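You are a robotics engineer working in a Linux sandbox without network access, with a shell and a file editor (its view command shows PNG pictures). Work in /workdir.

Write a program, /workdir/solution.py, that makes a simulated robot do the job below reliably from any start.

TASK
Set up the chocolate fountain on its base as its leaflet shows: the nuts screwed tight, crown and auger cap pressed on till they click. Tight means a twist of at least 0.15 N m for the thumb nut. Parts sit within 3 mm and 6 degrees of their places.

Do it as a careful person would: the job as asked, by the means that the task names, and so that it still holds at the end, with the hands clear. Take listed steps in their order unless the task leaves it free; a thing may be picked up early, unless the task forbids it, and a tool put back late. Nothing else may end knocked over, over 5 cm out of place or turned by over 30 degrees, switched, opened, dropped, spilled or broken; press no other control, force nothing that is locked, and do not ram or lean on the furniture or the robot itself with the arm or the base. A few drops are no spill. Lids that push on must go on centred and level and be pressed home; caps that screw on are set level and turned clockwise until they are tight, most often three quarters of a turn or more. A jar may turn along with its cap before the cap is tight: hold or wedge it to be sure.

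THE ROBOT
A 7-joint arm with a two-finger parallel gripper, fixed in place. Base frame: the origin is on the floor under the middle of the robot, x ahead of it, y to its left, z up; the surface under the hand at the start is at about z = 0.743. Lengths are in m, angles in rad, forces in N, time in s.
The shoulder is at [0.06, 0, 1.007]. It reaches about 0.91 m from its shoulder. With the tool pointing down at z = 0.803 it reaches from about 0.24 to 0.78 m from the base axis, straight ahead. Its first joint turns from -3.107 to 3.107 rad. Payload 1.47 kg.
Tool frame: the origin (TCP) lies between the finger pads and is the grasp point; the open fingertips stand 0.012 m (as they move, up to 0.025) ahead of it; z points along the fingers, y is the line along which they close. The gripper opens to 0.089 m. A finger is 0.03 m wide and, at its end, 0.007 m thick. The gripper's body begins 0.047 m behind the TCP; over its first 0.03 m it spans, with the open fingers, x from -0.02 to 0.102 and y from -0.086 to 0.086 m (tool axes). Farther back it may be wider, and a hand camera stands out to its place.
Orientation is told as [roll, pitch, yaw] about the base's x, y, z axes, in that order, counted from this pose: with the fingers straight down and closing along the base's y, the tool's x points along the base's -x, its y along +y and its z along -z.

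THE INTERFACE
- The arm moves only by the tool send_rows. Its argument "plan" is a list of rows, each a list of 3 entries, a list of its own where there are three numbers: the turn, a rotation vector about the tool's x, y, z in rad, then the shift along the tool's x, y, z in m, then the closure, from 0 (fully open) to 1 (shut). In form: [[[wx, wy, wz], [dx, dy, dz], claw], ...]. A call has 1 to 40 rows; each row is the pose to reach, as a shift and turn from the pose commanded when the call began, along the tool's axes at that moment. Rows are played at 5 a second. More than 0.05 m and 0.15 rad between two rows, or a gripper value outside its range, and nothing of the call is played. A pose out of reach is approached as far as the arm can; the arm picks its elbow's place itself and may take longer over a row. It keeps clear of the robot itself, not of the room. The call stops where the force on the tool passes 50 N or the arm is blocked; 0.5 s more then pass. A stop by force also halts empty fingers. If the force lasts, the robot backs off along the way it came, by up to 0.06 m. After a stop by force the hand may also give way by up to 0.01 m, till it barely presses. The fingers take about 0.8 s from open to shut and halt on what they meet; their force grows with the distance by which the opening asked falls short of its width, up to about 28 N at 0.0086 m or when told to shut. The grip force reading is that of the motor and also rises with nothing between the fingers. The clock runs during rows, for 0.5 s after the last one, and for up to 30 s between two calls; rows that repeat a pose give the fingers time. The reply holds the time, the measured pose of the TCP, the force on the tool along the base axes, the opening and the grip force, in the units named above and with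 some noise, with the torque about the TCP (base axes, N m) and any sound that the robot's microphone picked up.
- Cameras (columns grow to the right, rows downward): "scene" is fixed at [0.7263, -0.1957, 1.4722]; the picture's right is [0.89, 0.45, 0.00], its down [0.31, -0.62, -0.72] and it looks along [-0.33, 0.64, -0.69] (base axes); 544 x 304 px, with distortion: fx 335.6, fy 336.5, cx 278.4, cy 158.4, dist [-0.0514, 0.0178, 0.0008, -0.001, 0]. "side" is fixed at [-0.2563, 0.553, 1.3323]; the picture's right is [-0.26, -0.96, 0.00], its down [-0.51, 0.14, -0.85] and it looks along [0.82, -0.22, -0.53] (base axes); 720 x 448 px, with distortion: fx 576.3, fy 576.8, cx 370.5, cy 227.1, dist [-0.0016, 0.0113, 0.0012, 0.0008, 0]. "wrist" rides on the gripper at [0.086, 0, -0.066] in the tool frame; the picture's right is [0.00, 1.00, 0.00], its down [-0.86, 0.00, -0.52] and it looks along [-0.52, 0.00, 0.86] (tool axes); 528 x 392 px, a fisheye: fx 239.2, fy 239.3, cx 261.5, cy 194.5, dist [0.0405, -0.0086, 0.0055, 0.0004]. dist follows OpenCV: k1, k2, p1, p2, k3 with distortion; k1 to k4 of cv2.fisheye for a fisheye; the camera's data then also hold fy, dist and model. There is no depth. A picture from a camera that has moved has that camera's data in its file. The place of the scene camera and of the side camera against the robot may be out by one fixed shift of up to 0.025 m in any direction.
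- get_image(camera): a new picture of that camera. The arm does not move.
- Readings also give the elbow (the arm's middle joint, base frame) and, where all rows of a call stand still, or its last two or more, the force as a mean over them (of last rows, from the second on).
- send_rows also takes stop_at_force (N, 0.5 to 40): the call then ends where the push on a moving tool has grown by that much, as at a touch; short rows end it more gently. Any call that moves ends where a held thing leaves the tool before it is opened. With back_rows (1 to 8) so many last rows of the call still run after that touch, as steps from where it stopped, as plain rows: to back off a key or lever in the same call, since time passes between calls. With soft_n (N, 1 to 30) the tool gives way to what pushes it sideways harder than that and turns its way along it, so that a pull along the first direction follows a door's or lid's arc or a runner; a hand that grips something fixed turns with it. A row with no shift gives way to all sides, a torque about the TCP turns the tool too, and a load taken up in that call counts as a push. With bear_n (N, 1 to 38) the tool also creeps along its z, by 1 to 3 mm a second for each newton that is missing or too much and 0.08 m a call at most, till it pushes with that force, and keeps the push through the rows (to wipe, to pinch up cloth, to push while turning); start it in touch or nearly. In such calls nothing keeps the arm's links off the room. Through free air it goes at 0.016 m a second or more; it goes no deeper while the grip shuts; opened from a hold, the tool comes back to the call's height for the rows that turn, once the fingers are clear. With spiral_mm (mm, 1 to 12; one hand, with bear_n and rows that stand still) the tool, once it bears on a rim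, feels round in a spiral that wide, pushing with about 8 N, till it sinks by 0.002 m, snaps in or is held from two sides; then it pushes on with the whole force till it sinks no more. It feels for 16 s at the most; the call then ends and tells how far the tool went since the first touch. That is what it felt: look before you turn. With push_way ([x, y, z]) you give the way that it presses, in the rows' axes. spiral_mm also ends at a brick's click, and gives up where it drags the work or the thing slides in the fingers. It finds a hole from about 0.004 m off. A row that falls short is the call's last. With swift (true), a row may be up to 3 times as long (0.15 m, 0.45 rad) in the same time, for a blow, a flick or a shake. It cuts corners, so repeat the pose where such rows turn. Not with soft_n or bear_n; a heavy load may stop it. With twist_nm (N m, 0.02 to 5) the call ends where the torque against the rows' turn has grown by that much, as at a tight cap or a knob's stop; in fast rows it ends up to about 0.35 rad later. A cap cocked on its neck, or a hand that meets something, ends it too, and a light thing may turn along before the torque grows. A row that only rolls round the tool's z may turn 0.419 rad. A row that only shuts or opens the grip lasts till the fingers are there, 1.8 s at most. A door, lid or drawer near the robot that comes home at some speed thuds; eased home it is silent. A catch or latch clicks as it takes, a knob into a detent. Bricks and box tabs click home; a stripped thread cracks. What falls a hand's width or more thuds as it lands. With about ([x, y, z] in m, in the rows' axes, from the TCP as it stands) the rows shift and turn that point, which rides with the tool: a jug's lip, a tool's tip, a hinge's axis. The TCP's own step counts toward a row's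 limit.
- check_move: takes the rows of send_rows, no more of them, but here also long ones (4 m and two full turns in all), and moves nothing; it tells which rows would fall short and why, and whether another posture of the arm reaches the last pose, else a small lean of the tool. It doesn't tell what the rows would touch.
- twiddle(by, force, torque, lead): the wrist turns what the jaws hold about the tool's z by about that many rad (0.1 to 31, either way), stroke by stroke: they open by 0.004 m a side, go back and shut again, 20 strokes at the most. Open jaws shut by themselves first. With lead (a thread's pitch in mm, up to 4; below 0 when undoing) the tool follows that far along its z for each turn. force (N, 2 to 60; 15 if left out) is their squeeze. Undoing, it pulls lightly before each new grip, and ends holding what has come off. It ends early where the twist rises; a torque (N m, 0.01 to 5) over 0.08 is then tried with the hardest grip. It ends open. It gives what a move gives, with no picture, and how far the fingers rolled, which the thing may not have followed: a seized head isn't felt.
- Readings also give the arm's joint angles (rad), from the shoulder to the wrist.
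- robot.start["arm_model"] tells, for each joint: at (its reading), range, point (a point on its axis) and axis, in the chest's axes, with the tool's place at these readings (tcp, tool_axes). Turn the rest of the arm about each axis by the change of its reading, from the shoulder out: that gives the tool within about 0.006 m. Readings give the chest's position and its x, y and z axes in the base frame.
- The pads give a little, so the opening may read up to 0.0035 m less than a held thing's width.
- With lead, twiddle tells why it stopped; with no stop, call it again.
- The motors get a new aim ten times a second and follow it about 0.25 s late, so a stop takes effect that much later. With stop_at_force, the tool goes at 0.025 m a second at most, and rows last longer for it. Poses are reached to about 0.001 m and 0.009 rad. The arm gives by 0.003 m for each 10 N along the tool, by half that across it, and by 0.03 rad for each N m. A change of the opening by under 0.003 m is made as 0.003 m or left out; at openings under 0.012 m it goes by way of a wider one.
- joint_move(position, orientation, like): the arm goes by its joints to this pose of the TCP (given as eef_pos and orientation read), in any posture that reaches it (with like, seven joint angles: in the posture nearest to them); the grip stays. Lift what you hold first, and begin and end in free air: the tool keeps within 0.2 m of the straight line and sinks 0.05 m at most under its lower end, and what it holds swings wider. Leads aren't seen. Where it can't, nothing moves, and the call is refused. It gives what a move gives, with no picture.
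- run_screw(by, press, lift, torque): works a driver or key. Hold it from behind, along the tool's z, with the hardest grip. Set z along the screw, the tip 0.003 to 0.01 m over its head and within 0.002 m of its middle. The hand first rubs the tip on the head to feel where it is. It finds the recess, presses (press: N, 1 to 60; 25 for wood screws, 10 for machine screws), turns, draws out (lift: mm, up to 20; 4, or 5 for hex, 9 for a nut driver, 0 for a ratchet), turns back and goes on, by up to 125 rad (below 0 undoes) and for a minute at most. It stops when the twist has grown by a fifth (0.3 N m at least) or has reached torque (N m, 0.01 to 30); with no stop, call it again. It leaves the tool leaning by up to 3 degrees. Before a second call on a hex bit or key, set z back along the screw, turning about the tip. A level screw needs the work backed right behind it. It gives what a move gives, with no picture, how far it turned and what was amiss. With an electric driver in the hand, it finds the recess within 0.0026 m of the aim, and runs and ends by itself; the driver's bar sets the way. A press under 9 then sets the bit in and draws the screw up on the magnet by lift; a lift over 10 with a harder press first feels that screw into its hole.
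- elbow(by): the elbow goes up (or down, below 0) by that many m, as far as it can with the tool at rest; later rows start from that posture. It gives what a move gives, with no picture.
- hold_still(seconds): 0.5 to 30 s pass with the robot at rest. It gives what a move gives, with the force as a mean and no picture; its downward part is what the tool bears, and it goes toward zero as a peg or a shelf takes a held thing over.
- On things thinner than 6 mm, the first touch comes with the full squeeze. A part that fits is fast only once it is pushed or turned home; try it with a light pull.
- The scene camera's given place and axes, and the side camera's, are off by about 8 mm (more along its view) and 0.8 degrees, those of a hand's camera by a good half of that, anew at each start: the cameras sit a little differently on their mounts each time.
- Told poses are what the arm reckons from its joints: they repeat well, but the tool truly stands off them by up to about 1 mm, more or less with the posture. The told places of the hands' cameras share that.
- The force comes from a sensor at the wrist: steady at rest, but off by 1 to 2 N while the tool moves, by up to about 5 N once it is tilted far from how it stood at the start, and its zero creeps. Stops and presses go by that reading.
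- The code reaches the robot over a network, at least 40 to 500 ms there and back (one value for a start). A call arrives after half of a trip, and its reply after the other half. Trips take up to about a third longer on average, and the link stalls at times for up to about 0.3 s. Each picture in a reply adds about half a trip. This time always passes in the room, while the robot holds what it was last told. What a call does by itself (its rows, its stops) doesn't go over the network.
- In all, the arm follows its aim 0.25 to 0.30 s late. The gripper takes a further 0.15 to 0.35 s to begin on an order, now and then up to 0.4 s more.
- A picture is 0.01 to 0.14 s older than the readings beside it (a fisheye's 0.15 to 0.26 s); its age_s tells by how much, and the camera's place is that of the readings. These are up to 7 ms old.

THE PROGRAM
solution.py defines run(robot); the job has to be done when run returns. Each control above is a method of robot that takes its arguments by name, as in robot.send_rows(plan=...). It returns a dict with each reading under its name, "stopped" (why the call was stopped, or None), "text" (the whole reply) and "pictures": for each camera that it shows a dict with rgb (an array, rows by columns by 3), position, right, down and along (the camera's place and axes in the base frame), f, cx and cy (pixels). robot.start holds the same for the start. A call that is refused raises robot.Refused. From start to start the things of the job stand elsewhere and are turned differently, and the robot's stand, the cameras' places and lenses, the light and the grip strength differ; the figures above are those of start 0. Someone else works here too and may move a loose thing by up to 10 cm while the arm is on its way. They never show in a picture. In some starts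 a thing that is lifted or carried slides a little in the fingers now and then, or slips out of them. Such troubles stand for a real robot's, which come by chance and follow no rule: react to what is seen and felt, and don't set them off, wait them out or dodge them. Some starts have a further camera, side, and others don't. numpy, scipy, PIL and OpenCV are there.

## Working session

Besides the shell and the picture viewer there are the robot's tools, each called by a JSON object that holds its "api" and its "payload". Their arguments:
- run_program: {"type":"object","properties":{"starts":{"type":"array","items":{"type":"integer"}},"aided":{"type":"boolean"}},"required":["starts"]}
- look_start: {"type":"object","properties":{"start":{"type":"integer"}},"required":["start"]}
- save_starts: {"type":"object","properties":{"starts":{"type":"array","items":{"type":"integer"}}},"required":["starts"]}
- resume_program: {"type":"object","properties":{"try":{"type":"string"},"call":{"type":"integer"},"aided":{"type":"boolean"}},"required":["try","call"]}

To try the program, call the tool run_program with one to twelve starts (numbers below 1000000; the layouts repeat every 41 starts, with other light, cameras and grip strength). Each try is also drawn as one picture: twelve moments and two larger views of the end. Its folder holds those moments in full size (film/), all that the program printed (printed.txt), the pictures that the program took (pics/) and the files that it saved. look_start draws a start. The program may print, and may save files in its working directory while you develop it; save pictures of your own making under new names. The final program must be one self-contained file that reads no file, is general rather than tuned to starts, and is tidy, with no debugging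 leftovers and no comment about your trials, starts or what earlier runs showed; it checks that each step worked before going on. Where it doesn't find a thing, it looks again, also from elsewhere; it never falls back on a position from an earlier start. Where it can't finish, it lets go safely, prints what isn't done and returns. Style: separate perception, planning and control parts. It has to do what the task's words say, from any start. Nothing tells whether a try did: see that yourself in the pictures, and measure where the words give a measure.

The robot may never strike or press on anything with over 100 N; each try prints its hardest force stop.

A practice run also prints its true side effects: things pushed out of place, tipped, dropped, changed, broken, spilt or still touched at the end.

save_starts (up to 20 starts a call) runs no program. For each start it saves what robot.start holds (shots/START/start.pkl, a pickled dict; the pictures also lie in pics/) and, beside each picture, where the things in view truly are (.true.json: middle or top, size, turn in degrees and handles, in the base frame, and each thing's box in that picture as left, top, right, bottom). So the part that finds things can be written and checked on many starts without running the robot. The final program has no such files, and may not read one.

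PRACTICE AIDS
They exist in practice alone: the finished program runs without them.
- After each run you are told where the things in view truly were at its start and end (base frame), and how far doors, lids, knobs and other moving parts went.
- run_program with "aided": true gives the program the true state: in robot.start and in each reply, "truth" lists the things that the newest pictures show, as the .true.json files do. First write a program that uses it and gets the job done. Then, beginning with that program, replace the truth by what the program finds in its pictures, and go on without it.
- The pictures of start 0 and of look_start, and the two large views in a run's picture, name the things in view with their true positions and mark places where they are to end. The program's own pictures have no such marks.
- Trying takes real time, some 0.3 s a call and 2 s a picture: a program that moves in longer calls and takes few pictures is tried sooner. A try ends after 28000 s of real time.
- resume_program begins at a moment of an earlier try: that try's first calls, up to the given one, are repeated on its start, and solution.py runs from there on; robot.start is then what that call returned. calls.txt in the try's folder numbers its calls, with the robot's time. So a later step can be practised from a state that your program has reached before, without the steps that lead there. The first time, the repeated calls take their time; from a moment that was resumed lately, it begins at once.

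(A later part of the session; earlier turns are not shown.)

```bash
cd /workdir && cat dev/src/00_head.py dev/src/20_shapes.py dev/src/33_scene.py dev/src/34_tracking.py
```

```text
"""Sets up the chocolate fountain on its base, in the order of its leaflet.

The order is: shaft seal, auger, tower, three thumb nuts, crumb screen, the four tiers from
the largest to the smallest, crown, auger cap.

The file has five parts: geometry and shapes, perception, planning, control, and the job.
Lengths are in m unless a table says mm, angles in rad, forces in N.
"""
import contextlib
import itertools

import cv2
import numpy as np
from scipy.ndimage import distance_transform_edt, gaussian_filter1d
from scipy.optimize import least_squares
from scipy.spatial.transform import Rotation
# ======================================================================================
# Shapes of the parts and of the hand
# ======================================================================================


def stroke(corners, spacing=2 * MM):
    """Points and directions along a chain of straight edges."""
    points, tangents = [], []
    for a, b in itertools.pairwise(np.asarray(corners, float)):
        count = max(1, round(norm(b - a) / spacing))
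        points.append(a + np.outer((np.arange(count) + 0.5) / count, b - a))
        tangents.append(np.tile(unit(b - a), (count, 1)))
    return np.concatenate(points), np.concatenate(tangents)


def circle(radius, height, centre=np.zeros(3)):
    """Points and directions along a level circle."""
    angles = np.linspace(0, 2 * np.pi, int(np.clip(4.5 * radius / MM, 16, 120)), endpoint=False)
    return centre + radius * direction(angles) + height * UP, direction(angles + np.pi / 2)


def joined(edges):
    return tuple(np.concatenate(column) for column in zip(*edges))


def tube(inner, outer, bottom, top):
    return [(inner, bottom), (outer, bottom), (outer, top), (inner, top)]


class Turned:
    """A body of revolution. The outline runs outward, up and back in, as (radius, height) in mm."""

    def __init__(self, outline, rings=(), at=(0, 0, 0), sides=True):
        self.outline = MM * np.array(outline, float)
        self.at = MM * np.array(at, float)
        self.rings = [circle(MM * radius, MM * height, self.at) for radius, height in rings]
        self.sides = sides
        self.start = self.outline
        self.run = np.roll(self.outline, -1, 0) - self.outline

    def edges(self, eye):
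        """The rings, and the lines where the sides turn away from an eye."""
        eye = eye - self.at
        edges = list(self.rings)
        for (radius, height), (widening, rise) in zip(self.start, self.run):
            if not self.sides or rise < 3 * MM or radius == 0:
                continue
            cosine = (radius + widening / rise * (eye[2] - height)) / (np.hypot(*eye[:2]) + 1e-9)
            if abs(cosine) < 0.95:
                for way in direction(heading_of(eye) + np.arccos(cosine) * np.array([-1, 1])):
                    foot = self.at + radius * way + height * UP
                    edges.append(stroke([foot, foot + widening * way + rise * UP]))
        return edges

    def hides(self, eye, points):
        """Which points lie behind this body, seen from the eye."""
        eye, rays = eye - self.at, (points - eye)[:, None]
        (radius, height), (widening, rise) = self.start.T, self.run.T
        rise = np.where(rise == 0, 1e-5, rise)
        slope = widening / rise
        at_eye, growth = radius + slope * (eye[2] - height), slope * rays[..., 2]
        a = rays[..., 0] ** 2 + rays[..., 1] ** 2 - growth ** 2
        b = rays[..., 0] * eye[0] + rays[..., 1] * eye[1] - at_eye * growth
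        c = eye[0] ** 2 + eye[1] ** 2 - at_eye ** 2
        root = np.sqrt(np.maximum(b * b - a * c, 0))
        hidden = np.zeros(len(points), bool)
        for sign in (-1, 1):
            t = (sign * root - b) / (a + 1e-15)
            share = (eye[2] + t * rays[..., 2] - height) / rise
            hidden |= ((root > 0) & (t > 0) & ((1 - t) * norm(rays) > 1.5 * MM)
                       & (share > 0) & (share < 1)).any(1)
        return hidden


class Flight:
    """The auger's screw blade. Its upper end points along x."""

    RADIUS, PITCH, BOTTOM, TOP = 13 * MM, 16 * MM, 17 * MM, 145 * MM

    def __init__(self):
        self.at = np.zeros(3)
        self.outline = np.array(tube(0, self.RADIUS, 0, self.TOP))
        angles = -np.arange(0, 2 * np.pi * (self.TOP - self.BOTTOM) / self.PITCH, 0.25)
        rim = self.RADIUS * direction(angles) + np.outer(self.TOP + angles / (2 * np.pi) * self.PITCH, UP)
        self.lines = [stroke(rim, 1), stroke([rim[0], rim[0] - [7 * MM, 0, 0]], 0.5 * MM)]

    def edges(self, eye):
        return self.lines

    def hides(self, eye, points):
        way = unit(eye - points)
        reach = 2 * self.RADIUS / np.maximum(norm(level(way)), 0.2)
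        nearest = np.maximum(-(level(points) * way).sum(1) / (norm(level(way)) ** 2 + 1e-6) - reach / 2, 2 * MM)
        path = points[:, None] + (nearest[:, None] + np.outer(reach, np.linspace(0, 1, 16)))[..., None] * way[:, None]
        inside = (norm(level(path)) < self.RADIUS - 0.3 * MM) & (path[..., 2] < self.TOP) & (path[..., 2] > self.BOTTOM)
        sheet = np.floor((path[..., 2] - self.TOP) / self.PITCH - np.unwrap(heading_of(path)) / (2 * np.pi))
        return ((np.diff(sheet) != 0) & inside[:, 1:] & inside[:, :-1]).any(1)


class Shape:
    """A part: turned bodies, further edges, the outline of any feet and a coloured face, about its upright axis."""

    MARGIN = 60  # mm round the part for which its distance is tabled
    FOOT_WIDTH = 20 * MM

    def __init__(self, name, bodies, lines=(), period=0.0, marks=(), colour=None, feet=(), rests=()):
        self.name, self.bodies, self.lines = name, bodies, list(lines)
        self.period = period  # the turn after which it looks the same; 0 if it is round
        self.marks = MM * np.array(marks)  # circles to search for: edges, or of the part's colour
        self.colour = colour
        self.rests = DEG * np.array(rests)  # for small parts: the tilts at which they can lie still
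        outlines = [body.outline for body in bodies if not body.at.any()]
        bare, outlines = outlines, outlines + [MM * np.array(feet, float)] * bool(feet)
        self.corners = np.concatenate(outlines)
        self.radius, self.top, self.bottom = *self.corners.max(0), self.corners[:, 1].min()
        self.middle = (self.top + self.bottom) / 2 * UP
        self._tables = [self._distances(bare)] + [self._distances(outlines)] * bool(feet)

    def _distances(self, outlines):
        size = np.array([self.top - self.bottom, self.radius]) / MM + self.MARGIN
        solid = np.zeros(size.astype(int), np.uint8)
        for outline in outlines:
            cv2.fillPoly(solid, [np.round((outline - [0, self.bottom]) / MM).astype(np.int32)], 1)
        solid = np.maximum.accumulate(solid[::-1])[::-1]
        return MM * (distance_transform_edt(solid == 0) - distance_transform_edt(solid))

    def distance(self, points):
        """How far points are from the part and all that is under it."""
        rows = np.round((points[..., 2] - self.bottom) / MM).astype(int)
        columns = np.round(np.hypot(points[..., 0], points[..., 1]) / MM).astype(int)
        bare, *with_feet = self._tables
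        cells = np.clip(rows, 0, len(bare) - 1), np.minimum(columns, bare.shape[1] - 1)
        distance = bare[cells]
        for table in with_feet:
            beside = columns * MM * np.abs(np.sin(wrap(heading_of(points), self.period))) - self.FOOT_WIDTH / 2
            distance = np.minimum(distance, np.maximum(table[cells], beside))
        for stud in (body for body in self.bodies if body.at.any()):
            radius, top = stud.outline.max(0)
            distance = np.minimum(distance, np.maximum(norm(level(points - stud.at)) - radius - 1 * MM, points[..., 2] - top))
        return distance

    def depth(self, tilt):
        """How far its lowest point is under its middle when it is tilted."""
        return ((self.corners - self.middle[1:]) @ [np.sin(tilt), -np.cos(tilt)]).max()

    def edges(self, eye, telling=False):
        """The edges as seen from an eye; with `telling`, only those that show how it is turned."""
        bodies = [body for body in self.bodies if not telling or body.at.any() or isinstance(body, Flight)]
        return joined(self.lines + [edge for body in bodies for edge in body.edges(eye)])

    def hides(self, eye, points):
        return np.any([body.hides(eye, points) for body in self.bodies], 0)


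STUD_CIRCLE = 49.0
STUD_HEADINGS = np.array([0, 120, 240]) * DEG


def base_shape():
    """Its origin is the middle of the bowl's floor; x points to a stud."""
    bowl = Turned([(0, -72), (66, -72), (66, -3), (73, -3), (93.5, 19.5), (90.5, 21.5), (70.8, 0), (0, 0)],
                  [(70.8, 0), (90.5, 21.5), (93.5, 19.5)], sides=False)
    studs = [Turned(tube(0, 2.75, 0, 17.5), [(2.75, 0), (2.75, 17.5)], STUD_CIRCLE * way)
             for way in direction(STUD_HEADINGS)]
    shaft = Turned(tube(0, 5, 0, 10), [(5, 0), (5, 10)])
    square = Turned(tube(0, 4, 10, 24), sides=False)
    return Shape("base", [bowl, shaft, square] + studs, period=120 * DEG, marks=[(70.8, 0), (93.5, 19.5)])


def auger_shape():
    core = Turned([(0, 0), (9, 0), (9, 16), (5, 16), (5, 146), (3, 146), (3, 161), (2, 162), (0, 162)],
                  [(9, 0), (5, 146), (3, 161)])
    return Shape("auger", [core, Flight()], period=360 * DEG, marks=[(8, 138), (6, 75)], colour="white")


def tower_shape():
    """x points along one of its feet."""
    heights, radii = [12, 50, 78, 106, 134, 157], [26.1, 23.8, 21.6, 19.4, 17.1]
    wall = [(radius, heights[k + end]) for k, radius in enumerate(radii) for end in (0, 1)]
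    ledges = [(radius - 0.3, height) for radius, height in wall[1:-1:2]]
    body = Turned([(14.2, 12)] + wall + [(16.2, 158), (14.2, 158)], [wall[0], (16.2, 158), (14.2, 158)] + ledges)
    lines = []
    for heading in STUD_HEADINGS:
        turn = rotation(heading * UP)
        for side in (-1, 1):
            foot = [(38, 8.5 * side, 3.5), (55, 8.5 * side, 3.5), (59, 5 * side, 3.5), (59, 0, 3.5)]
            lines.append(stroke(MM * np.array(foot) @ turn.T, 1.3 * MM))
        lines.append(circle(3.3 * MM, 3.5 * MM, STUD_CIRCLE * MM * turn[:, 0]))
    return Shape("tower", [body], lines, 120 * DEG, marks=[(14.2, 158), (16.5, 158), (19.2, 134)],
                 feet=[(0, 0), (60, 0), (60, 4), (38, 4), (28, 20), (0, 20)])


def tier_shape(name, bore, collar, rim):
    """The skirt mirrors what is round it, so only the collar's edges are relied on."""
    skirt = [(rim - 1.5, 0), (rim, 1), ((2 * rim + collar) / 3, 9.5), (collar, 17)]
    rings = [(collar, 17), (collar, 27), (bore, 27), (bore, 15.4)]
    return Shape(name, [Turned(skirt + rings[1:], rings)], marks=rings[1:3])


BASE = base_shape()
SEAL = Shape("shaft seal", [Turned(tube(5.2, 11, 0, 10), [(11, 0), (11, 10), (5.2, 10), (5.2, 0)])],
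             marks=[(8, 10)], colour="red", rests=[0, 90])
AUGER = auger_shape()
TOWER = tower_shape()
NUT = Shape("thumb nut", [Turned([(3.1, 0), (7.5, 0), (7.5, 6), (10.6, 6), (10.6, 16), (3.1, 16)],
                                 [(3.1, 0), (7.5, 0), (10.6, 6), (10.4, 16), (3.1, 16)])],
            marks=[(7, 16)], colour="dark", rests=[0, 54, 90, 180])
SCREEN = Shape("crumb screen", [Turned(tube(66.5, 69.5, 0, 24), tube(66.5, 69.5, 0, 24))],
               marks=[(66.5, 24), (69.5, 24)])
TIERS = [tier_shape("largest tier", 24.3, 27.7, 61), tier_shape("large tier", 22.1, 25.4, 52),
         tier_shape("small tier", 19.9, 23.2, 43), tier_shape("smallest tier", 17.7, 21, 35)]
CROWN = Shape("crown", [Turned([(17.5, 0), (21, 0), (21, 8), (28, 20), (28, 22), (25.2, 22), (17.6, 11), (9.9, 11),
                                (9.9, 8), (17.5, 8)], [(28, 22), (25.2, 22), (17.6, 11), (9.9, 11)], sides=False)],
              marks=[(28, 22), (9.9, 11)])
CAP = Shape("auger cap", [Turned([(0, 0), (8.5, 0), (8.5, 4.2), (12.9, 4.2), (12.9, 25.2), (7, 27.2), (0, 28)],
                                 [(4.3, 0), (8.5, 0), (12.9, 4.2), (12.9, 25.2)])],
            marks=[(8, 27)], colour="white", rests=[0, 90, 180])
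CAP_BOSS = Shape("cap's boss", [Turned(tube(0, 8.5, 0, 1), [(4.3, 0), (8.5, 0)])])
SMALL = [CAP, SEAL, NUT]

FULL_OPENING = 0.0888
EMPTY = 1.2 * MM  # shut fingers that read less hold nothing


def tip_reach(width):
    """How far the fingertips stand ahead of the TCP at an opening."""
    swing = 0.035465 - (FULL_OPENING - width) / 2
    return np.sqrt(0.055 ** 2 - swing ** 2) - 0.029939


def hand_boxes(width):
    """The hand as boxes in the tool frame: (lowest corner, highest corner) of each."""
    pad, tip = width / 2 / MM, tip_reach(width) / MM
    knuckle = 57 + 0.66 * pad
    finger = [((-16, pad, tip - 40), (16, pad + 7, tip)),
              ((-9, pad + 7, tip - 40), (9, pad + 14, tip - 10)),
              ((-20, pad, tip - 56), (20, pad + 24, tip - 34)),
              ((-20, max(pad - 22, 0), -60), (20, pad + 32, tip - 48)),
              ((-12, pad, -75), (12, knuckle, -38))]
    other = [((x0, -y1, z0), (x1, -y0, z1)) for (x0, y0, z0), (x1, y1, z1) in finger]
    body = [((-24, -52, -80), (24, 52, -46)), ((-31, -52, -120), (31, 52, -80)),
            ((-38, -52, -190), (38, 52, -120)), ((-57, -16, -120), (-31, 16, -82))]
    camera = [((78, -14, -101), (112, 14, -66)), ((55, -10, -118), (85, 10, -88)),
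              ((31, -10, -130), (58, 10, -105))]
    return MM * np.array(finger + other + body + camera, float)


class Scene:
    """What is known of the table: the mat, the loose parts, and the fountain as far as it is built."""

    def __init__(self):
        self.mat = None  # its y axis points away from the robot
        self.mat_colour = None
        self.loose = []
        self.built = []
        self.unknown = 0.0  # how far up to beware of parts that have not been found
        self.stale = False  # whether a loose part is known to have been moved

    @property
    def things(self):
        return self.built + self.loose

    @property
    def base(self):
        return self.built[0]

    def find(self, shape):
        return [thing for thing in self.loose if thing.shape is shape]

    def missing(self, wanted):
        """Those of the wanted shapes (a list, with repeats) that are not among the loose parts."""
        return [shape for k, shape in enumerate(wanted) if wanted[:k].count(shape) >= len(self.find(shape))]

    def beware_of(self, shapes):
        self.unknown = max((shape.top + 0.02 for shape in shapes), default=0.0)

    def top_view(self, views, border=BORDER):
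        return TopView(views, self.mat, MAT_SIZE + 2 * border, self.mat_colour)

    def bowl_view(self, views):
        return TopView(views, Pose(self.base.pose.p), np.array([0.15, 0.15]), self.mat_colour, self.built)

    def others(self, *things):
        return [thing for thing in self.things if thing not in things]

    def distance(self, points, ignore=()):
        """How far points are from the table and the parts, up to about 6 cm."""
        local = self.mat.inverse() @ points
        on_mat = (np.abs(local[..., :2]) < MAT_SIZE / 2 - 0.03).all(-1)
        distance = np.minimum(local[..., 2] + np.where(on_mat, 3 * MM, MAT_THICKNESS + 3 * MM), 0.06)
        for thing in self.others(*ignore):
            offsets = points - thing.pose.p
            reach = thing.shape.radius + 0.05 + thing.shape.top * np.sin(thing.pose.tilt)
            near = (np.abs(offsets[..., 0]) < reach) & (np.abs(offsets[..., 1]) < reach)
            distance[near] = np.minimum(distance[near], thing.distance(points[near]))
        return distance

    def surroundings(self, points):
        """How far points are from where unknown things may stand: on the mat, beside it and behind it."""
        x, y, z = np.moveaxis(self.mat.inverse() @ points, -1, 0)
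        beside = np.clip(1.5 * (np.abs(x) - MAT_SIZE[0] / 2 - 0.03), 0, 0.11)
        behind = np.clip(1.8 * (y - MAT_SIZE[1] / 2 - 0.04), 0, 0.28)
        height = np.maximum(np.maximum(beside, behind), self.unknown)
        return np.where(height > 0, 0.55 * (z - height), 0.06)


def refit(thing, views, others, mat_colour):
    """Fits a loose part to close views; tells whether the last of them still shows it there."""
    shape, before = thing.shape, thing.pose
    lean = 4 * DEG if shape in (SEAL, NUT) else 0.3 * DEG if shape is AUGER and not thing.toppled else 1.5 * DEG
    spread = [1.5 * MM, 1.5 * MM, 0.7 * MM, lean, lean, lean * thing.toppled]
    share = fit_among(thing, [before], views, others, spread)
    if shape in SMALL and (share < max(0.8 * thing.share, 0.6) or thing.pose.tilt > 8 * DEG):
        fit_rest(thing, views, others, share, (before @ shape.middle)[2] - shape.depth(before.tilt))
    if shape is CAP:
        orient_cap(thing, views, others)
    elif shape is AUGER and thing.toppled:
        fit_lying_auger(thing, views, others)
    elif shape.period:
        fit_turn([thing], views, others, handicap=0.02)
        fit_among(thing, [thing.pose], views, others, spread[:5] + [1 * MM / shape.radius])
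    share = fit([Thing(shape, thing.pose)], views[-1:], others, [0.3 * MM] * 3 + [0] * 3, rounds=1, tries=30)
    if shape in SMALL:
        share *= min(1, 0.6 + colour_share(thing, views[-1:], others, mat_colour))
    there = share >= max(0.3 if shape in SMALL else 0.22, 0.5 * thing.share)
    thing.pose, thing.share = (thing.pose, share) if there else (before, 0.0)
    return there


def is_gone(thing, view, others):
    """Whether a view shows the place of a part, but not the part."""
    spread = [1.5 * MM, 1.5 * MM, 0.7 * MM, 0, 0, 0]
    return view.shows(thing, others) and fit([Thing(thing.shape, thing.pose)], [view], others, spread, tries=200) < 0.2


def fit_held(thing, view):
    """Fits a part between the pads, where it may have slid, swung or spun; gives the share that fits."""
    closing, pinch = view.tool.R[:, 1], view.tool @ [0, 0, tip_reach(view.width) - 6 * MM]
    rock = (1.5 if thing.shape is SCREEN else 0.3) * DEG  # a thin wall can stand askew between the pads

    def fit_from(pose, slide, swing, spin=0.0):
        thing.pose = pose
        sideways = unit(np.cross(closing, pose.axis))
        frame = Pose(pinch, np.c_[sideways, np.cross(pose.axis, sideways), pose.axis])
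        return fit([thing], [view], [], [slide, 0.2 * MM, slide, rock, swing, spin], frame), thing.pose

    start, handicap = thing.pose, 0.14 if thing.shape in SMALL else 0.06
    results = [(0.0, fit_from(start, 0.5 * MM, 0.8 * DEG)), (handicap, fit_from(start, 4 * MM, 7 * DEG))]
    if max(share for _, (share, _) in results) < 0.85 * thing.share:
        results += [(2 * handicap, fit_from(start.turned(swing * DEG * closing, pinch), 4 * MM, 5 * DEG))
                    for swing in (-36, -24, -12, 12, 24, 36)]
    thing.share, thing.pose = max(results, key=lambda result: result[1][0] - result[0])[1]
    if thing.shape is TOWER:
        fit_turn([thing], [view], [], 40 * DEG, handicap=0.05)
        thing.share = fit_from(thing.pose, 0.5 * MM, 0.5 * DEG, 1 * DEG)[0]
    return thing.share


def fit_fountain(built, views, others, shift=1 * MM, turn=0.0):
    """Fits the base with all that is on it; with `turn`, it is looked for that far either way.

    Once the studs are covered, its turn neither shows nor matters.
    """
    studs_show = all(thing.shape is not SCREEN for thing in built)
    if shift > 1 * MM:
        base = Thing(BASE, built[0].pose)
        fit([base], views, others + built[1:], [shift, shift, 0.3 * MM, 0, 0, 0])
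        carry(built, base.pose)
    if turn and studs_show:
        fit_turn(built, views, others, turn)
    return fit(built, views, others, [1 * MM, 1 * MM, 0.3 * MM, 0, 0, (2.5 if turn else 1.5) * DEG * studs_show])


def fit_seated(thing, seat, views, others, mat_colour):
    """Fits a part that was put on its seat, or that has clearly stayed too high over it.

    The seal may hang askew anywhere on its shaft.
    """
    shape, results = thing.shape, []
    for rise in np.arange(0, 22 if shape is SEAL else 13, 3) * MM:
        lean = 10 * DEG if shape is SEAL and rise else min(2 * DEG, 1.5 * MM / shape.radius, 3 * MM / shape.top)
        share = fit_among(thing, [seat.shifted(rise * UP)], views, others, [0.5 * MM, 0.5 * MM, 1 * MM, lean, lean, 0])
        results.append((share - 0.04 * bool(rise), share, thing.pose))
    _, thing.share, thing.pose = max(results, key=lambda result: result[0])
    if shape.colour:
        thing.share *= min(1, colour_share(thing, views, others, mat_colour) / 0.4)
    return thing.share
```

```bash
cd /workdir && cat dev/src/32_search.py dev/src/10_geometry.py
```

```text
def has_colour(colour, relative):
    """Which colours, told as multiples of the mat's, are a part's red, dark or white."""
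    red, green, blue = np.moveaxis(relative, -1, 0)
    if colour == "red":
        return (red > 2.3 * green) & (green > 0.15) & (green < 1.2) & (red > 0.9)
    grey = (red > 1.12 * green) & (red < 1.7 * green) & (blue > 0.72 * green) & (blue < 1.25 * green)
    return grey & ((green < 0.9) if colour == "dark" else (green > 1.2))


def colour_of_mat(mat, views):
    spots = mat @ np.array([(x, y, 0) for x in np.linspace(-0.25, 0.25, 30) for y in np.linspace(-0.16, 0.16, 20)])
    colours = np.concatenate([sample(view.rgb, view.pixels(spots[view.sees(spots, [])])) for view in views])
    return np.median(colours[is_blue(colours)], 0)


def filtered(image, kernel):
    return cv2.filter2D(image.astype(np.float32), -1, kernel, borderType=cv2.BORDER_CONSTANT)


class TopView:
    """Views laid onto level planes. What truly lies in a plane is at one place in all of them."""

    CELL = 1.25 * MM

    def __init__(self, views, frame, size, mat_colour, hiding=()):
        x, y = np.meshgrid(*(np.arange(-length / 2, length / 2, self.CELL) for length in size))
        self.ground = frame @ np.stack([x, y, 0 * x], -1)
        self.views, self.frame, self.size, self.mat_colour = views, frame, size, mat_colour
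        self.hiding, self.layers = hiding, {}

    def behind(self, things):
        """The same, but where things hide a place in a view, that view does not count."""
        return TopView(self.views, self.frame, self.size, self.mat_colour, things)

    def _layer(self, height):
        if height not in self.layers:
            plane = self.ground + height * UP
            self.layers[height] = []
            for view in self.views:
                coarse = plane[::6, ::6]
                seen = view.sees(coarse.reshape(-1, 3), self.hiding).reshape(coarse.shape[:2])
                sight = view.camera.p - coarse
                weight = seen * np.clip(sight[..., 2], 0, None) ** 2 / np.maximum(norm(sight), 0.2) ** 4
                weight = cv2.resize(weight.astype(np.float32), plane.shape[1::-1])
                self.layers[height].append((sample(view.rgb, view.pixels(plane)), weight))
        return self.layers[height]

    def _blend(self, height, measure):
        layer = self._layer(height)
        return sum(measure(image) * weight for image, weight in layer) / (sum(weight for _, weight in layer) + 1)

    @staticmethod
    def _edge_ways(image):
        """Edge directions as complex numbers of twice the angle, so that opposite ways agree."""
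        image = image.astype(np.float32)
        gradient = cv2.Sobel(image, -1, 1, 0) + 1j * cv2.Sobel(image, -1, 0, 1)
        doubled = (gradient ** 2).mean(2)
        return doubled / (np.abs(doubled) + 40 ** 2)

    def _ring_score(self, radius, height):
        reach = int(radius / self.CELL) + 4
        offsets = np.arange(-reach, reach + 1) + 1j * np.arange(-reach, reach + 1)[:, None]
        band = np.exp(-(np.abs(offsets) - radius / self.CELL) ** 2)
        kernel = band * np.exp(2j * np.angle(offsets)) / band.sum()
        ways = self._blend(height, self._edge_ways)
        return filtered(ways.real, kernel.real) + filtered(ways.imag, kernel.imag)

    def _spot_score(self, colour, radius, height):
        def measure(image):
            relative = image / self.mat_colour
            darkness = np.clip(1.5 - 1.3 * relative[..., 1], 0, 1) if colour == "dark" else 1
            return has_colour(colour, relative) * darkness

        share = self._blend(height, measure).astype(np.float32)
        inner, outer = (cv2.GaussianBlur(share, (0, 0), scale * radius / self.CELL) for scale in (0.7, 2.5))
        return inner - outer

    def candidates(self, shape, taken, count):
        """The likeliest places of a part, away from the things already found."""
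        heights = shape.marks[:, 1] - shape.bottom
        score = np.mean([self._spot_score(shape.colour, radius, height) if shape.colour
                         else self._ring_score(radius, height)
                         for radius, height in zip(shape.marks[:, 0], heights)], 0)
        for thing in taken:
            score[crowds(thing, shape, self.ground)] = -1
        for _ in range(count):
            place = self.ground.reshape(-1, 3)[score.argmax()]
            if score.max() < 0.08:
                return
            yield place - shape.bottom * UP
            score[norm(self.ground - place) < 12 * MM] = -1

    def _bars(self, score, height, count):
        """The likeliest middles and headings of a long part. `score(local, heading)` rates all places for
        one heading, given the offsets of a filter's cells along and across it as complex numbers."""
        offsets = self.CELL * (np.arange(-56, 57) + 1j * np.arange(-56, 57)[:, None])
        headings = np.arange(0, 180, 5) * DEG
        scores = [score(offsets * np.exp(-1j * heading), heading).ravel() for heading in headings]
        most, best = np.max(scores, 0), np.argmax(scores, 0)
        places = self.ground.reshape(-1, 3) + height * UP
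        for _ in range(count):
            k = most.argmax()
            yield places[k], self.frame.yaw + headings[best[k]]
            most[norm(places - places[k]) < 0.04] = -1

    def lying_augers(self, height, taken, count):
        """On its side, the auger's blade is a row of stripes."""
        free = np.ones(self.ground.shape[:2], np.float32)
        for thing in taken:
            free[norm(level(self.ground - thing.pose.p)) < 1.15 * footprint(thing.shape)] = 0

        def stripes(image, local):
            shade = np.log(image[..., 0] + np.float32(20))
            ripple = free * np.tanh((shade - cv2.GaussianBlur(shade, (0, 0), 0.4 * Flight.PITCH / self.CELL)) / 0.1)
            bar = (np.abs(local.real) < (Flight.TOP - Flight.BOTTOM) / 2) & (np.abs(local.imag) < 0.6 * Flight.RADIUS)
            return np.hypot(*(filtered(ripple, bar * wave(2 * np.pi * local.real / Flight.PITCH)) for wave in (np.cos, np.sin)))

        return self._bars(lambda local, _: self._blend(height, lambda image: stripes(image, local)), height, count)

    def lying_towers(self, height, count):
        """On its side, the tower has lengthwise edges in both its halves."""
        ways = self._blend(height, self._edge_ways)

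        def edges(local, heading):
            lengthwise = -(ways * np.exp(-2j * heading)).real
            return np.min([filtered(lengthwise, 1.0 * (np.abs(side * local.imag - 0.016) < 0.014) * (np.abs(local.real) < 0.07))
                           for side in (-1, 1)], 0)

        return self._bars(edges, height, count)

    def margin(self, point):
        """How far a point is inside the outline of the area."""
        return (self.size / 2 - np.abs(self.frame.inverse() @ point)[:2]).min()


def footprint(shape):
    """The radius within which no other part can stand."""
    return {BASE: 0.072, TOWER: 0.026}.get(shape, 0.9 * shape.radius)


def crowds(thing, shape, places):
    """At which places a thing leaves no room for a part. A small one may lie inside the crumb screen."""
    gap = norm(level(places - thing.middle))
    if thing.shape is SCREEN and shape in SMALL:
        return np.abs(gap - SCREEN.radius) < 0.5 * footprint(shape)
    return gap < footprint(thing.shape) + 0.5 * footprint(shape)


def ring_round(thing, view, radius):
    """Points on a circle round a part's middle that faces the camera."""
    return Pose(thing.middle, view.camera.R) @ circle(radius, 0)[0]


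def colour_share(thing, views, others, mat_colour):
    """How much of a part's marked face, or of a toppled part's middle, shows its colour.

    A white one may be in the shade. A dark one must be darker than what is round it.
    """
    face = thing.pose @ np.concatenate([circle(*mark)[0] for mark in thing.shape.marks])
    colour, hits = thing.shape.colour, [[False]]
    for view in views:
        points = ring_round(thing, view, 4.5 * MM) if thing.toppled else face
        colours = sample(view.rgb, view.pixels(points[view.sees(points, others)]))
        ground = np.percentile(sample(view.rgb, view.pixels(ring_round(thing, view, 0.02)))[:, 1], 60)
        shade = np.clip(ground / mat_colour[1], 0.5, 1) if colour == "white" else 1
        hits.append(has_colour(colour, colours / mat_colour / shade) & (colour != "dark" or colours[:, 1] < 0.8 * ground))
    return np.concatenate(hits).mean()


def contrast_share(thing, views, others):
    """How far round a small part the ground is darker than it, if it is white, or else lighter."""
    hits = [[False]]
    for view in views:
        inner = ring_round(thing, view, 6 * MM)
        outer = ring_round(thing, view, np.hypot(thing.shape.radius, thing.shape.middle[2]) + 3 * MM)
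        seen = view.sees(inner, others)
        if seen.mean() > 0.5:
            part, ground = (sample(view.rgb, view.pixels(ring)) + 8.0 for ring in (inner[seen], outer))
            ratios = ground / np.median(part, 0)
            hits.append((1 / ratios if thing.shape.colour == "white" else ratios).max(1) > 1.3)
    return np.concatenate(hits).mean()


def fit_among(thing, poses, views, others, spread):
    """Fits a thing from each of several first guesses, and keeps the best."""
    results = []
    for pose in poses:
        thing.pose = pose
        share = fit([thing], views, others, spread, Pose(thing.middle), rounds=1, tries=300) if len(poses) > 1 else 1
        results.append((share, thing.pose))
    thing.pose = max(results, key=lambda result: result[0])[1]
    return fit([thing], views, others, spread, Pose(thing.middle))


def fit_rest(thing, views, others, share, floor):
    """Tries the other ways in which a small part may lie on a floor of that height.

    A tilted one has to fit clearly better.
    """
    def merit(share, pose):
        return share - 0.07 * min(pose.tilt / (20 * DEG), 1), share, pose

    shape, results = thing.shape, [merit(share, thing.pose)]
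    for tilt in shape.rests:
        turns = [rotation(tilt * way) for way in direction(np.arange(0, 360, 30 if 0 < tilt < np.pi else 360) * DEG)]
        other, middle = Thing(shape, thing.pose), level(thing.middle) + (floor + shape.depth(tilt)) * UP
        share = fit_among(other, [Pose(middle - R @ shape.middle, R) for R in turns], views, others,
                          [2 * MM, 2 * MM, 2 * MM, 8 * DEG, 8 * DEG, 8 * DEG])
        results.append(merit(share, other.pose))
    _, share, thing.pose = max(results, key=lambda result: result[0])
    return share


def orient_cap(cap, views, others):
    """Turns a fitted cap end for end if it is seen to lie the other way: one end has a boss with a hole."""
    def evidence(pose):
        facing = [view for view in views if pose.axis @ unit(pose.p - view.camera.p) > 0.35]
        share = fit([Thing(CAP_BOSS, pose)], facing, others, [0.6 * MM] * 3 + [0] * 3, rounds=1, tries=100)
        return share - 0.38 * bool(facing)

    reversed_ = cap.pose.turned(np.pi * cap.pose.R[:, 0], cap.pose @ (14.7 * MM * UP))
    if evidence(reversed_) > evidence(cap.pose):
        fit_among(cap, [reversed_], views, others, [1 * MM] * 3 + [3 * DEG] * 3)


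def nearest_views(views, point, others=(), count=4):
    seeing = [view for view in views if view.sees(point[None], others)[0]]
    return sorted(seeing, key=lambda view: norm(view.camera.p - point))[:count]


def fit_turn(things, views, others, reach=np.pi, handicap=0.0):
    """Finds how parts that are not round are turned about the first one's axis.

    They are looked for within `reach` either way. Any turn away has to beat the handicap.
    """
    start, shape = things[0].pose, things[0].shape
    step = 18 * DEG if shape is AUGER else 5 * DEG
    count = round(min(reach, shape.period / 2) / step)
    results = []
    for k in range(-count, count + 1):
        carry(things, start @ upright([0, 0, 0], k * step))
        share = fit(things, views, others, [0.3 * MM, 0.3 * MM, 0, 0, 0, step / 3], things[0].pose,
                    telling=True, rounds=1, tries=100)
        results.append((share - handicap * bool(k), things[0].pose))
    carry(things, max(results, key=lambda result: result[0])[1])


def settle(thing, views, others):
    """Fits a part that stands on the table, starting from its rough place."""
    shape = thing.shape
    lean = 8 * DEG if shape in (SEAL, NUT) else 3 * DEG if shape is CAP else 0 if shape in (BASE, AUGER) else 1 * DEG
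    lift = 0.5 * MM if shape in (BASE, AUGER) else 1.2 * MM
    share = fit_among(thing, [thing.pose], views, others, [2.5 * MM, 2.5 * MM, lift, lean, lean, 0])
    if shape.period and share > 0.2:
        fit_turn([thing], views, others)
        share = fit_among(thing, [thing.pose], views, others, [1 * MM, 1 * MM, lift, lean, lean, 2 * MM / shape.radius])
    return share


def fit_lying_auger(thing, views, others, reach=1):
    """Its blade fits either way round and however far it is screwed along itself, so that is tried out for its ends.

    `reach` is the number of turns either way.
    """
    reversed_ = thing.pose.turned(np.pi * thing.pose.R[:, 0], thing.middle)
    poses = [pose @ upright(turn * Flight.PITCH * UP, 2 * np.pi * turn)
             for pose in (thing.pose, reversed_) for turn in np.linspace(-reach, reach, 20 * reach + 1)]
    return fit_among(thing, poses, views, others, [0.5 * MM] * 3 + [0.5 * DEG] * 3)


def best_of(things, least):
    """A list with the thing that fits best, if it fits well enough."""
    return [thing for thing in sorted(things, key=lambda thing: -thing.share)[:1] if thing.share > least]


def find_lying_auger(views, on_mat, in_bowl, things):
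    """A list with the auger, if it is seen on its side in one of two top views. It may lie aslant."""
    guesses = [*on_mat.lying_augers(Flight.RADIUS, things, 3), *in_bowl.lying_augers(Flight.RADIUS + 6 * MM, [], 3)]
    found = []
    for middle, heading in guesses:
        near = nearest_views(views, middle, things)
        axes = [rotation((heading + DEG * aside) * UP) @ rotation([0, DEG * tilt, 0])
                for aside in (-16, -8, 0, 8, 16) for tilt in (82, 90, 98)]
        poses = [pose for R in axes for pose in spun(Pose(middle - R @ AUGER.middle, R), DEG * np.arange(0, 360, 90))]
        thing = Thing(AUGER, poses[0])
        if fit_among(thing, poses, near, things, [3 * MM, 3 * MM, 2.5 * MM, 2.5 * DEG, 2.5 * DEG, 3 * DEG]) > 0.2:
            thing.share = fit_lying_auger(thing, near, things, 3)
            found.append(thing)
    return best_of(found, 0.3)


def find_lying_tower(views, on_mat, things):
    """A list with the tower, if it is seen on its side. It then rests on its top and on two feet."""
    found = []
    for middle, heading in on_mat.behind(things).lying_towers(24 * MM, 6):
        axes = [rotation((heading + DEG * (end + aside)) * UP) @ rotation([0, 97 * DEG, 0]) @ rotation(np.pi * UP)
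                for end in (0, 180) for aside in (-7, 0, 7)]
        poses = [Pose(middle - R @ (TOWER.middle + shift * UP), R) for R in axes for shift in MM * np.arange(-30, 31, 15)]
        thing, near = Thing(TOWER, poses[0]), nearest_views(views, middle, things)
        if fit_among(thing, poses, near, things, [5 * MM, 5 * MM, 2 * MM, 1 * DEG, 1 * DEG, 3 * DEG]) > 0.15:
            thing.share = fit_among(thing, [thing.pose], near, things, [2 * MM] * 3 + [2 * DEG] * 3)
            found.append(thing)
    return best_of(found, 0.28)


def examine(shape, place, views, others, mat_colour):
    """Fits a part at a place where it may be. Its share tells how well that went."""
    thing = Thing(shape, Pose(place))
    near = nearest_views(views, place + shape.top * UP, others)
    share = settle(thing, near, others)
    if shape in SMALL and colour_share(thing, near, others, mat_colour) > 0.3:
        share = fit_rest(thing, near, others, share, place[2] - 1 * MM)
        share *= np.clip((contrast_share(thing, near, others) - 0.45) / 0.3, 0, 1)
    if shape.colour:
        share *= min(1, colour_share(thing, near, others, mat_colour) / 0.6)
    if shape is CAP:
        orient_cap(thing, near, others)
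    thing.share = share
    return thing


def detect(wanted, views, top_view, known, floor=()):
    """Finds the wanted shapes (a list, with repeats) among the known things. Best fits go first.

    `floor` are further things, on which the parts may stand. There, and beside the mat, a fit has to be better.
    """
    def spare(thing):
        least = 0.24 if thing.shape is BASE else 0.35 if thing.shape in SMALL and not thing.toppled else 0.3
        return thing.share - least - (0.1 if floor else np.clip(4 * (BORDER - top_view.margin(thing.middle)), 0, 0.2))

    found = []
    for group in ([BASE], [TOWER], [SCREEN], TIERS + [CROWN], [AUGER], SMALL):
        others = known + found + list(floor)
        top_view = top_view.behind([thing for thing in others if thing.shape.top > 0.02])
        options = [examine(shape, place, views, others, top_view.mat_colour) for shape in group if shape in wanted
                   for place in top_view.candidates(shape, known + found, 3 + len(group) // 2 + wanted.count(shape))]
        for thing in sorted(options, key=spare, reverse=True):
            free = (not any(crowds(other, thing.shape, thing.middle) for other in known + found)
                    and all(other.distance(thing.middle) > 2.5 * MM for other in floor))
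            if spare(thing) > 0 and free and sum(other.shape is thing.shape for other in found) < wanted.count(thing.shape):
                found.append(thing)
    return found


# ======================================================================================
# Geometry
# ======================================================================================

MM = 0.001
DEG = np.pi / 180
UP = np.array([0.0, 0.0, 1.0])
TABLE_Z = 0.743


class Trouble(Exception):
    """A step cannot go on as planned."""


def rotation(vector):
    return Rotation.from_rotvec(vector).as_matrix()


def rotation_vector(matrix):
    return Rotation.from_matrix(matrix).as_rotvec()


def direction(heading):
    """The level unit vector (or vectors) with that heading."""
    heading = np.asarray(heading, float)
    return np.stack([np.cos(heading), np.sin(heading), 0 * heading], -1)


def heading_of(vector):
    return np.arctan2(vector[..., 1], vector[..., 0])


def wrap(angle, period=2 * np.pi):
    return (angle + period / 2) % period - period / 2


def norm(vectors):
    return np.linalg.norm(vectors, axis=-1)


def unit(vectors):
    return vectors / (norm(vectors)[..., None] + 1e-12)


def level(vector):
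    return vector * [1.0, 1.0, 0.0]


def attitude(heading, lean=0.0):
    """Tool axes with the camera toward `heading`; with `lean` the fingers point that way too."""
    return rotation(heading * UP) @ np.diag([1.0, -1.0, -1.0]) @ rotation([0.0, lean, 0.0])


class Pose:
    """A place p and axes R. `a @ b` chains two poses, `a @ points` carries points out of a."""

    def __init__(self, p=(0.0, 0.0, 0.0), R=np.eye(3)):
        self.p = np.array(p, float)
        R = np.asarray(R, float)
        self.R = 1.5 * R - 0.5 * R @ R.T @ R  # keeps rounding errors from growing

    def __matmul__(self, other):
        if isinstance(other, Pose):
            return Pose(self.p + self.R @ other.p, self.R @ other.R)
        return np.asarray(other, float) @ self.R.T + self.p

    def inverse(self):
        return Pose(-self.p @ self.R, self.R.T)

    def shifted(self, shift):
        return Pose(self.p + shift, self.R)

    def turned(self, vector, centre):
        """This pose after a turn by a rotation vector about a point."""
        turn = rotation(vector)
        return Pose(centre + turn @ (self.p - centre), turn @ self.R)

    def toward(self, goal, share):
        turn = rotation_vector(self.R.T @ goal.R)
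        return Pose(self.p + share * (goal.p - self.p), self.R @ rotation(share * turn))

    def gap(self, other):
        """The distance and the angle to another pose."""
        return norm(other.p - self.p), norm(rotation_vector(self.R.T @ other.R))

    @property
    def axis(self):
        return self.R[:, 2]

    @property
    def tilt(self):
        return np.arccos(np.clip(self.R[2, 2], -1, 1))

    @property
    def yaw(self):
        return np.arctan2(self.R[1, 0] - self.R[0, 1], self.R[0, 0] + self.R[1, 1])


def upright(p, yaw=0.0):
    return Pose(p, rotation(yaw * UP))


def spun(pose, yaws):
    """A pose turned about its own axis by each angle."""
    return [pose @ upright([0, 0, 0], yaw) for yaw in yaws]


def line(start, goal, step=0.04, turn=0.12):
    """Poses on the straight way from start (left out) to goal."""
    distance, angle = start.gap(goal)
    count = int(np.ceil(max(distance / step, angle / turn, 1)))
    return [start.toward(goal, k / count) for k in range(1, count + 1)]
```

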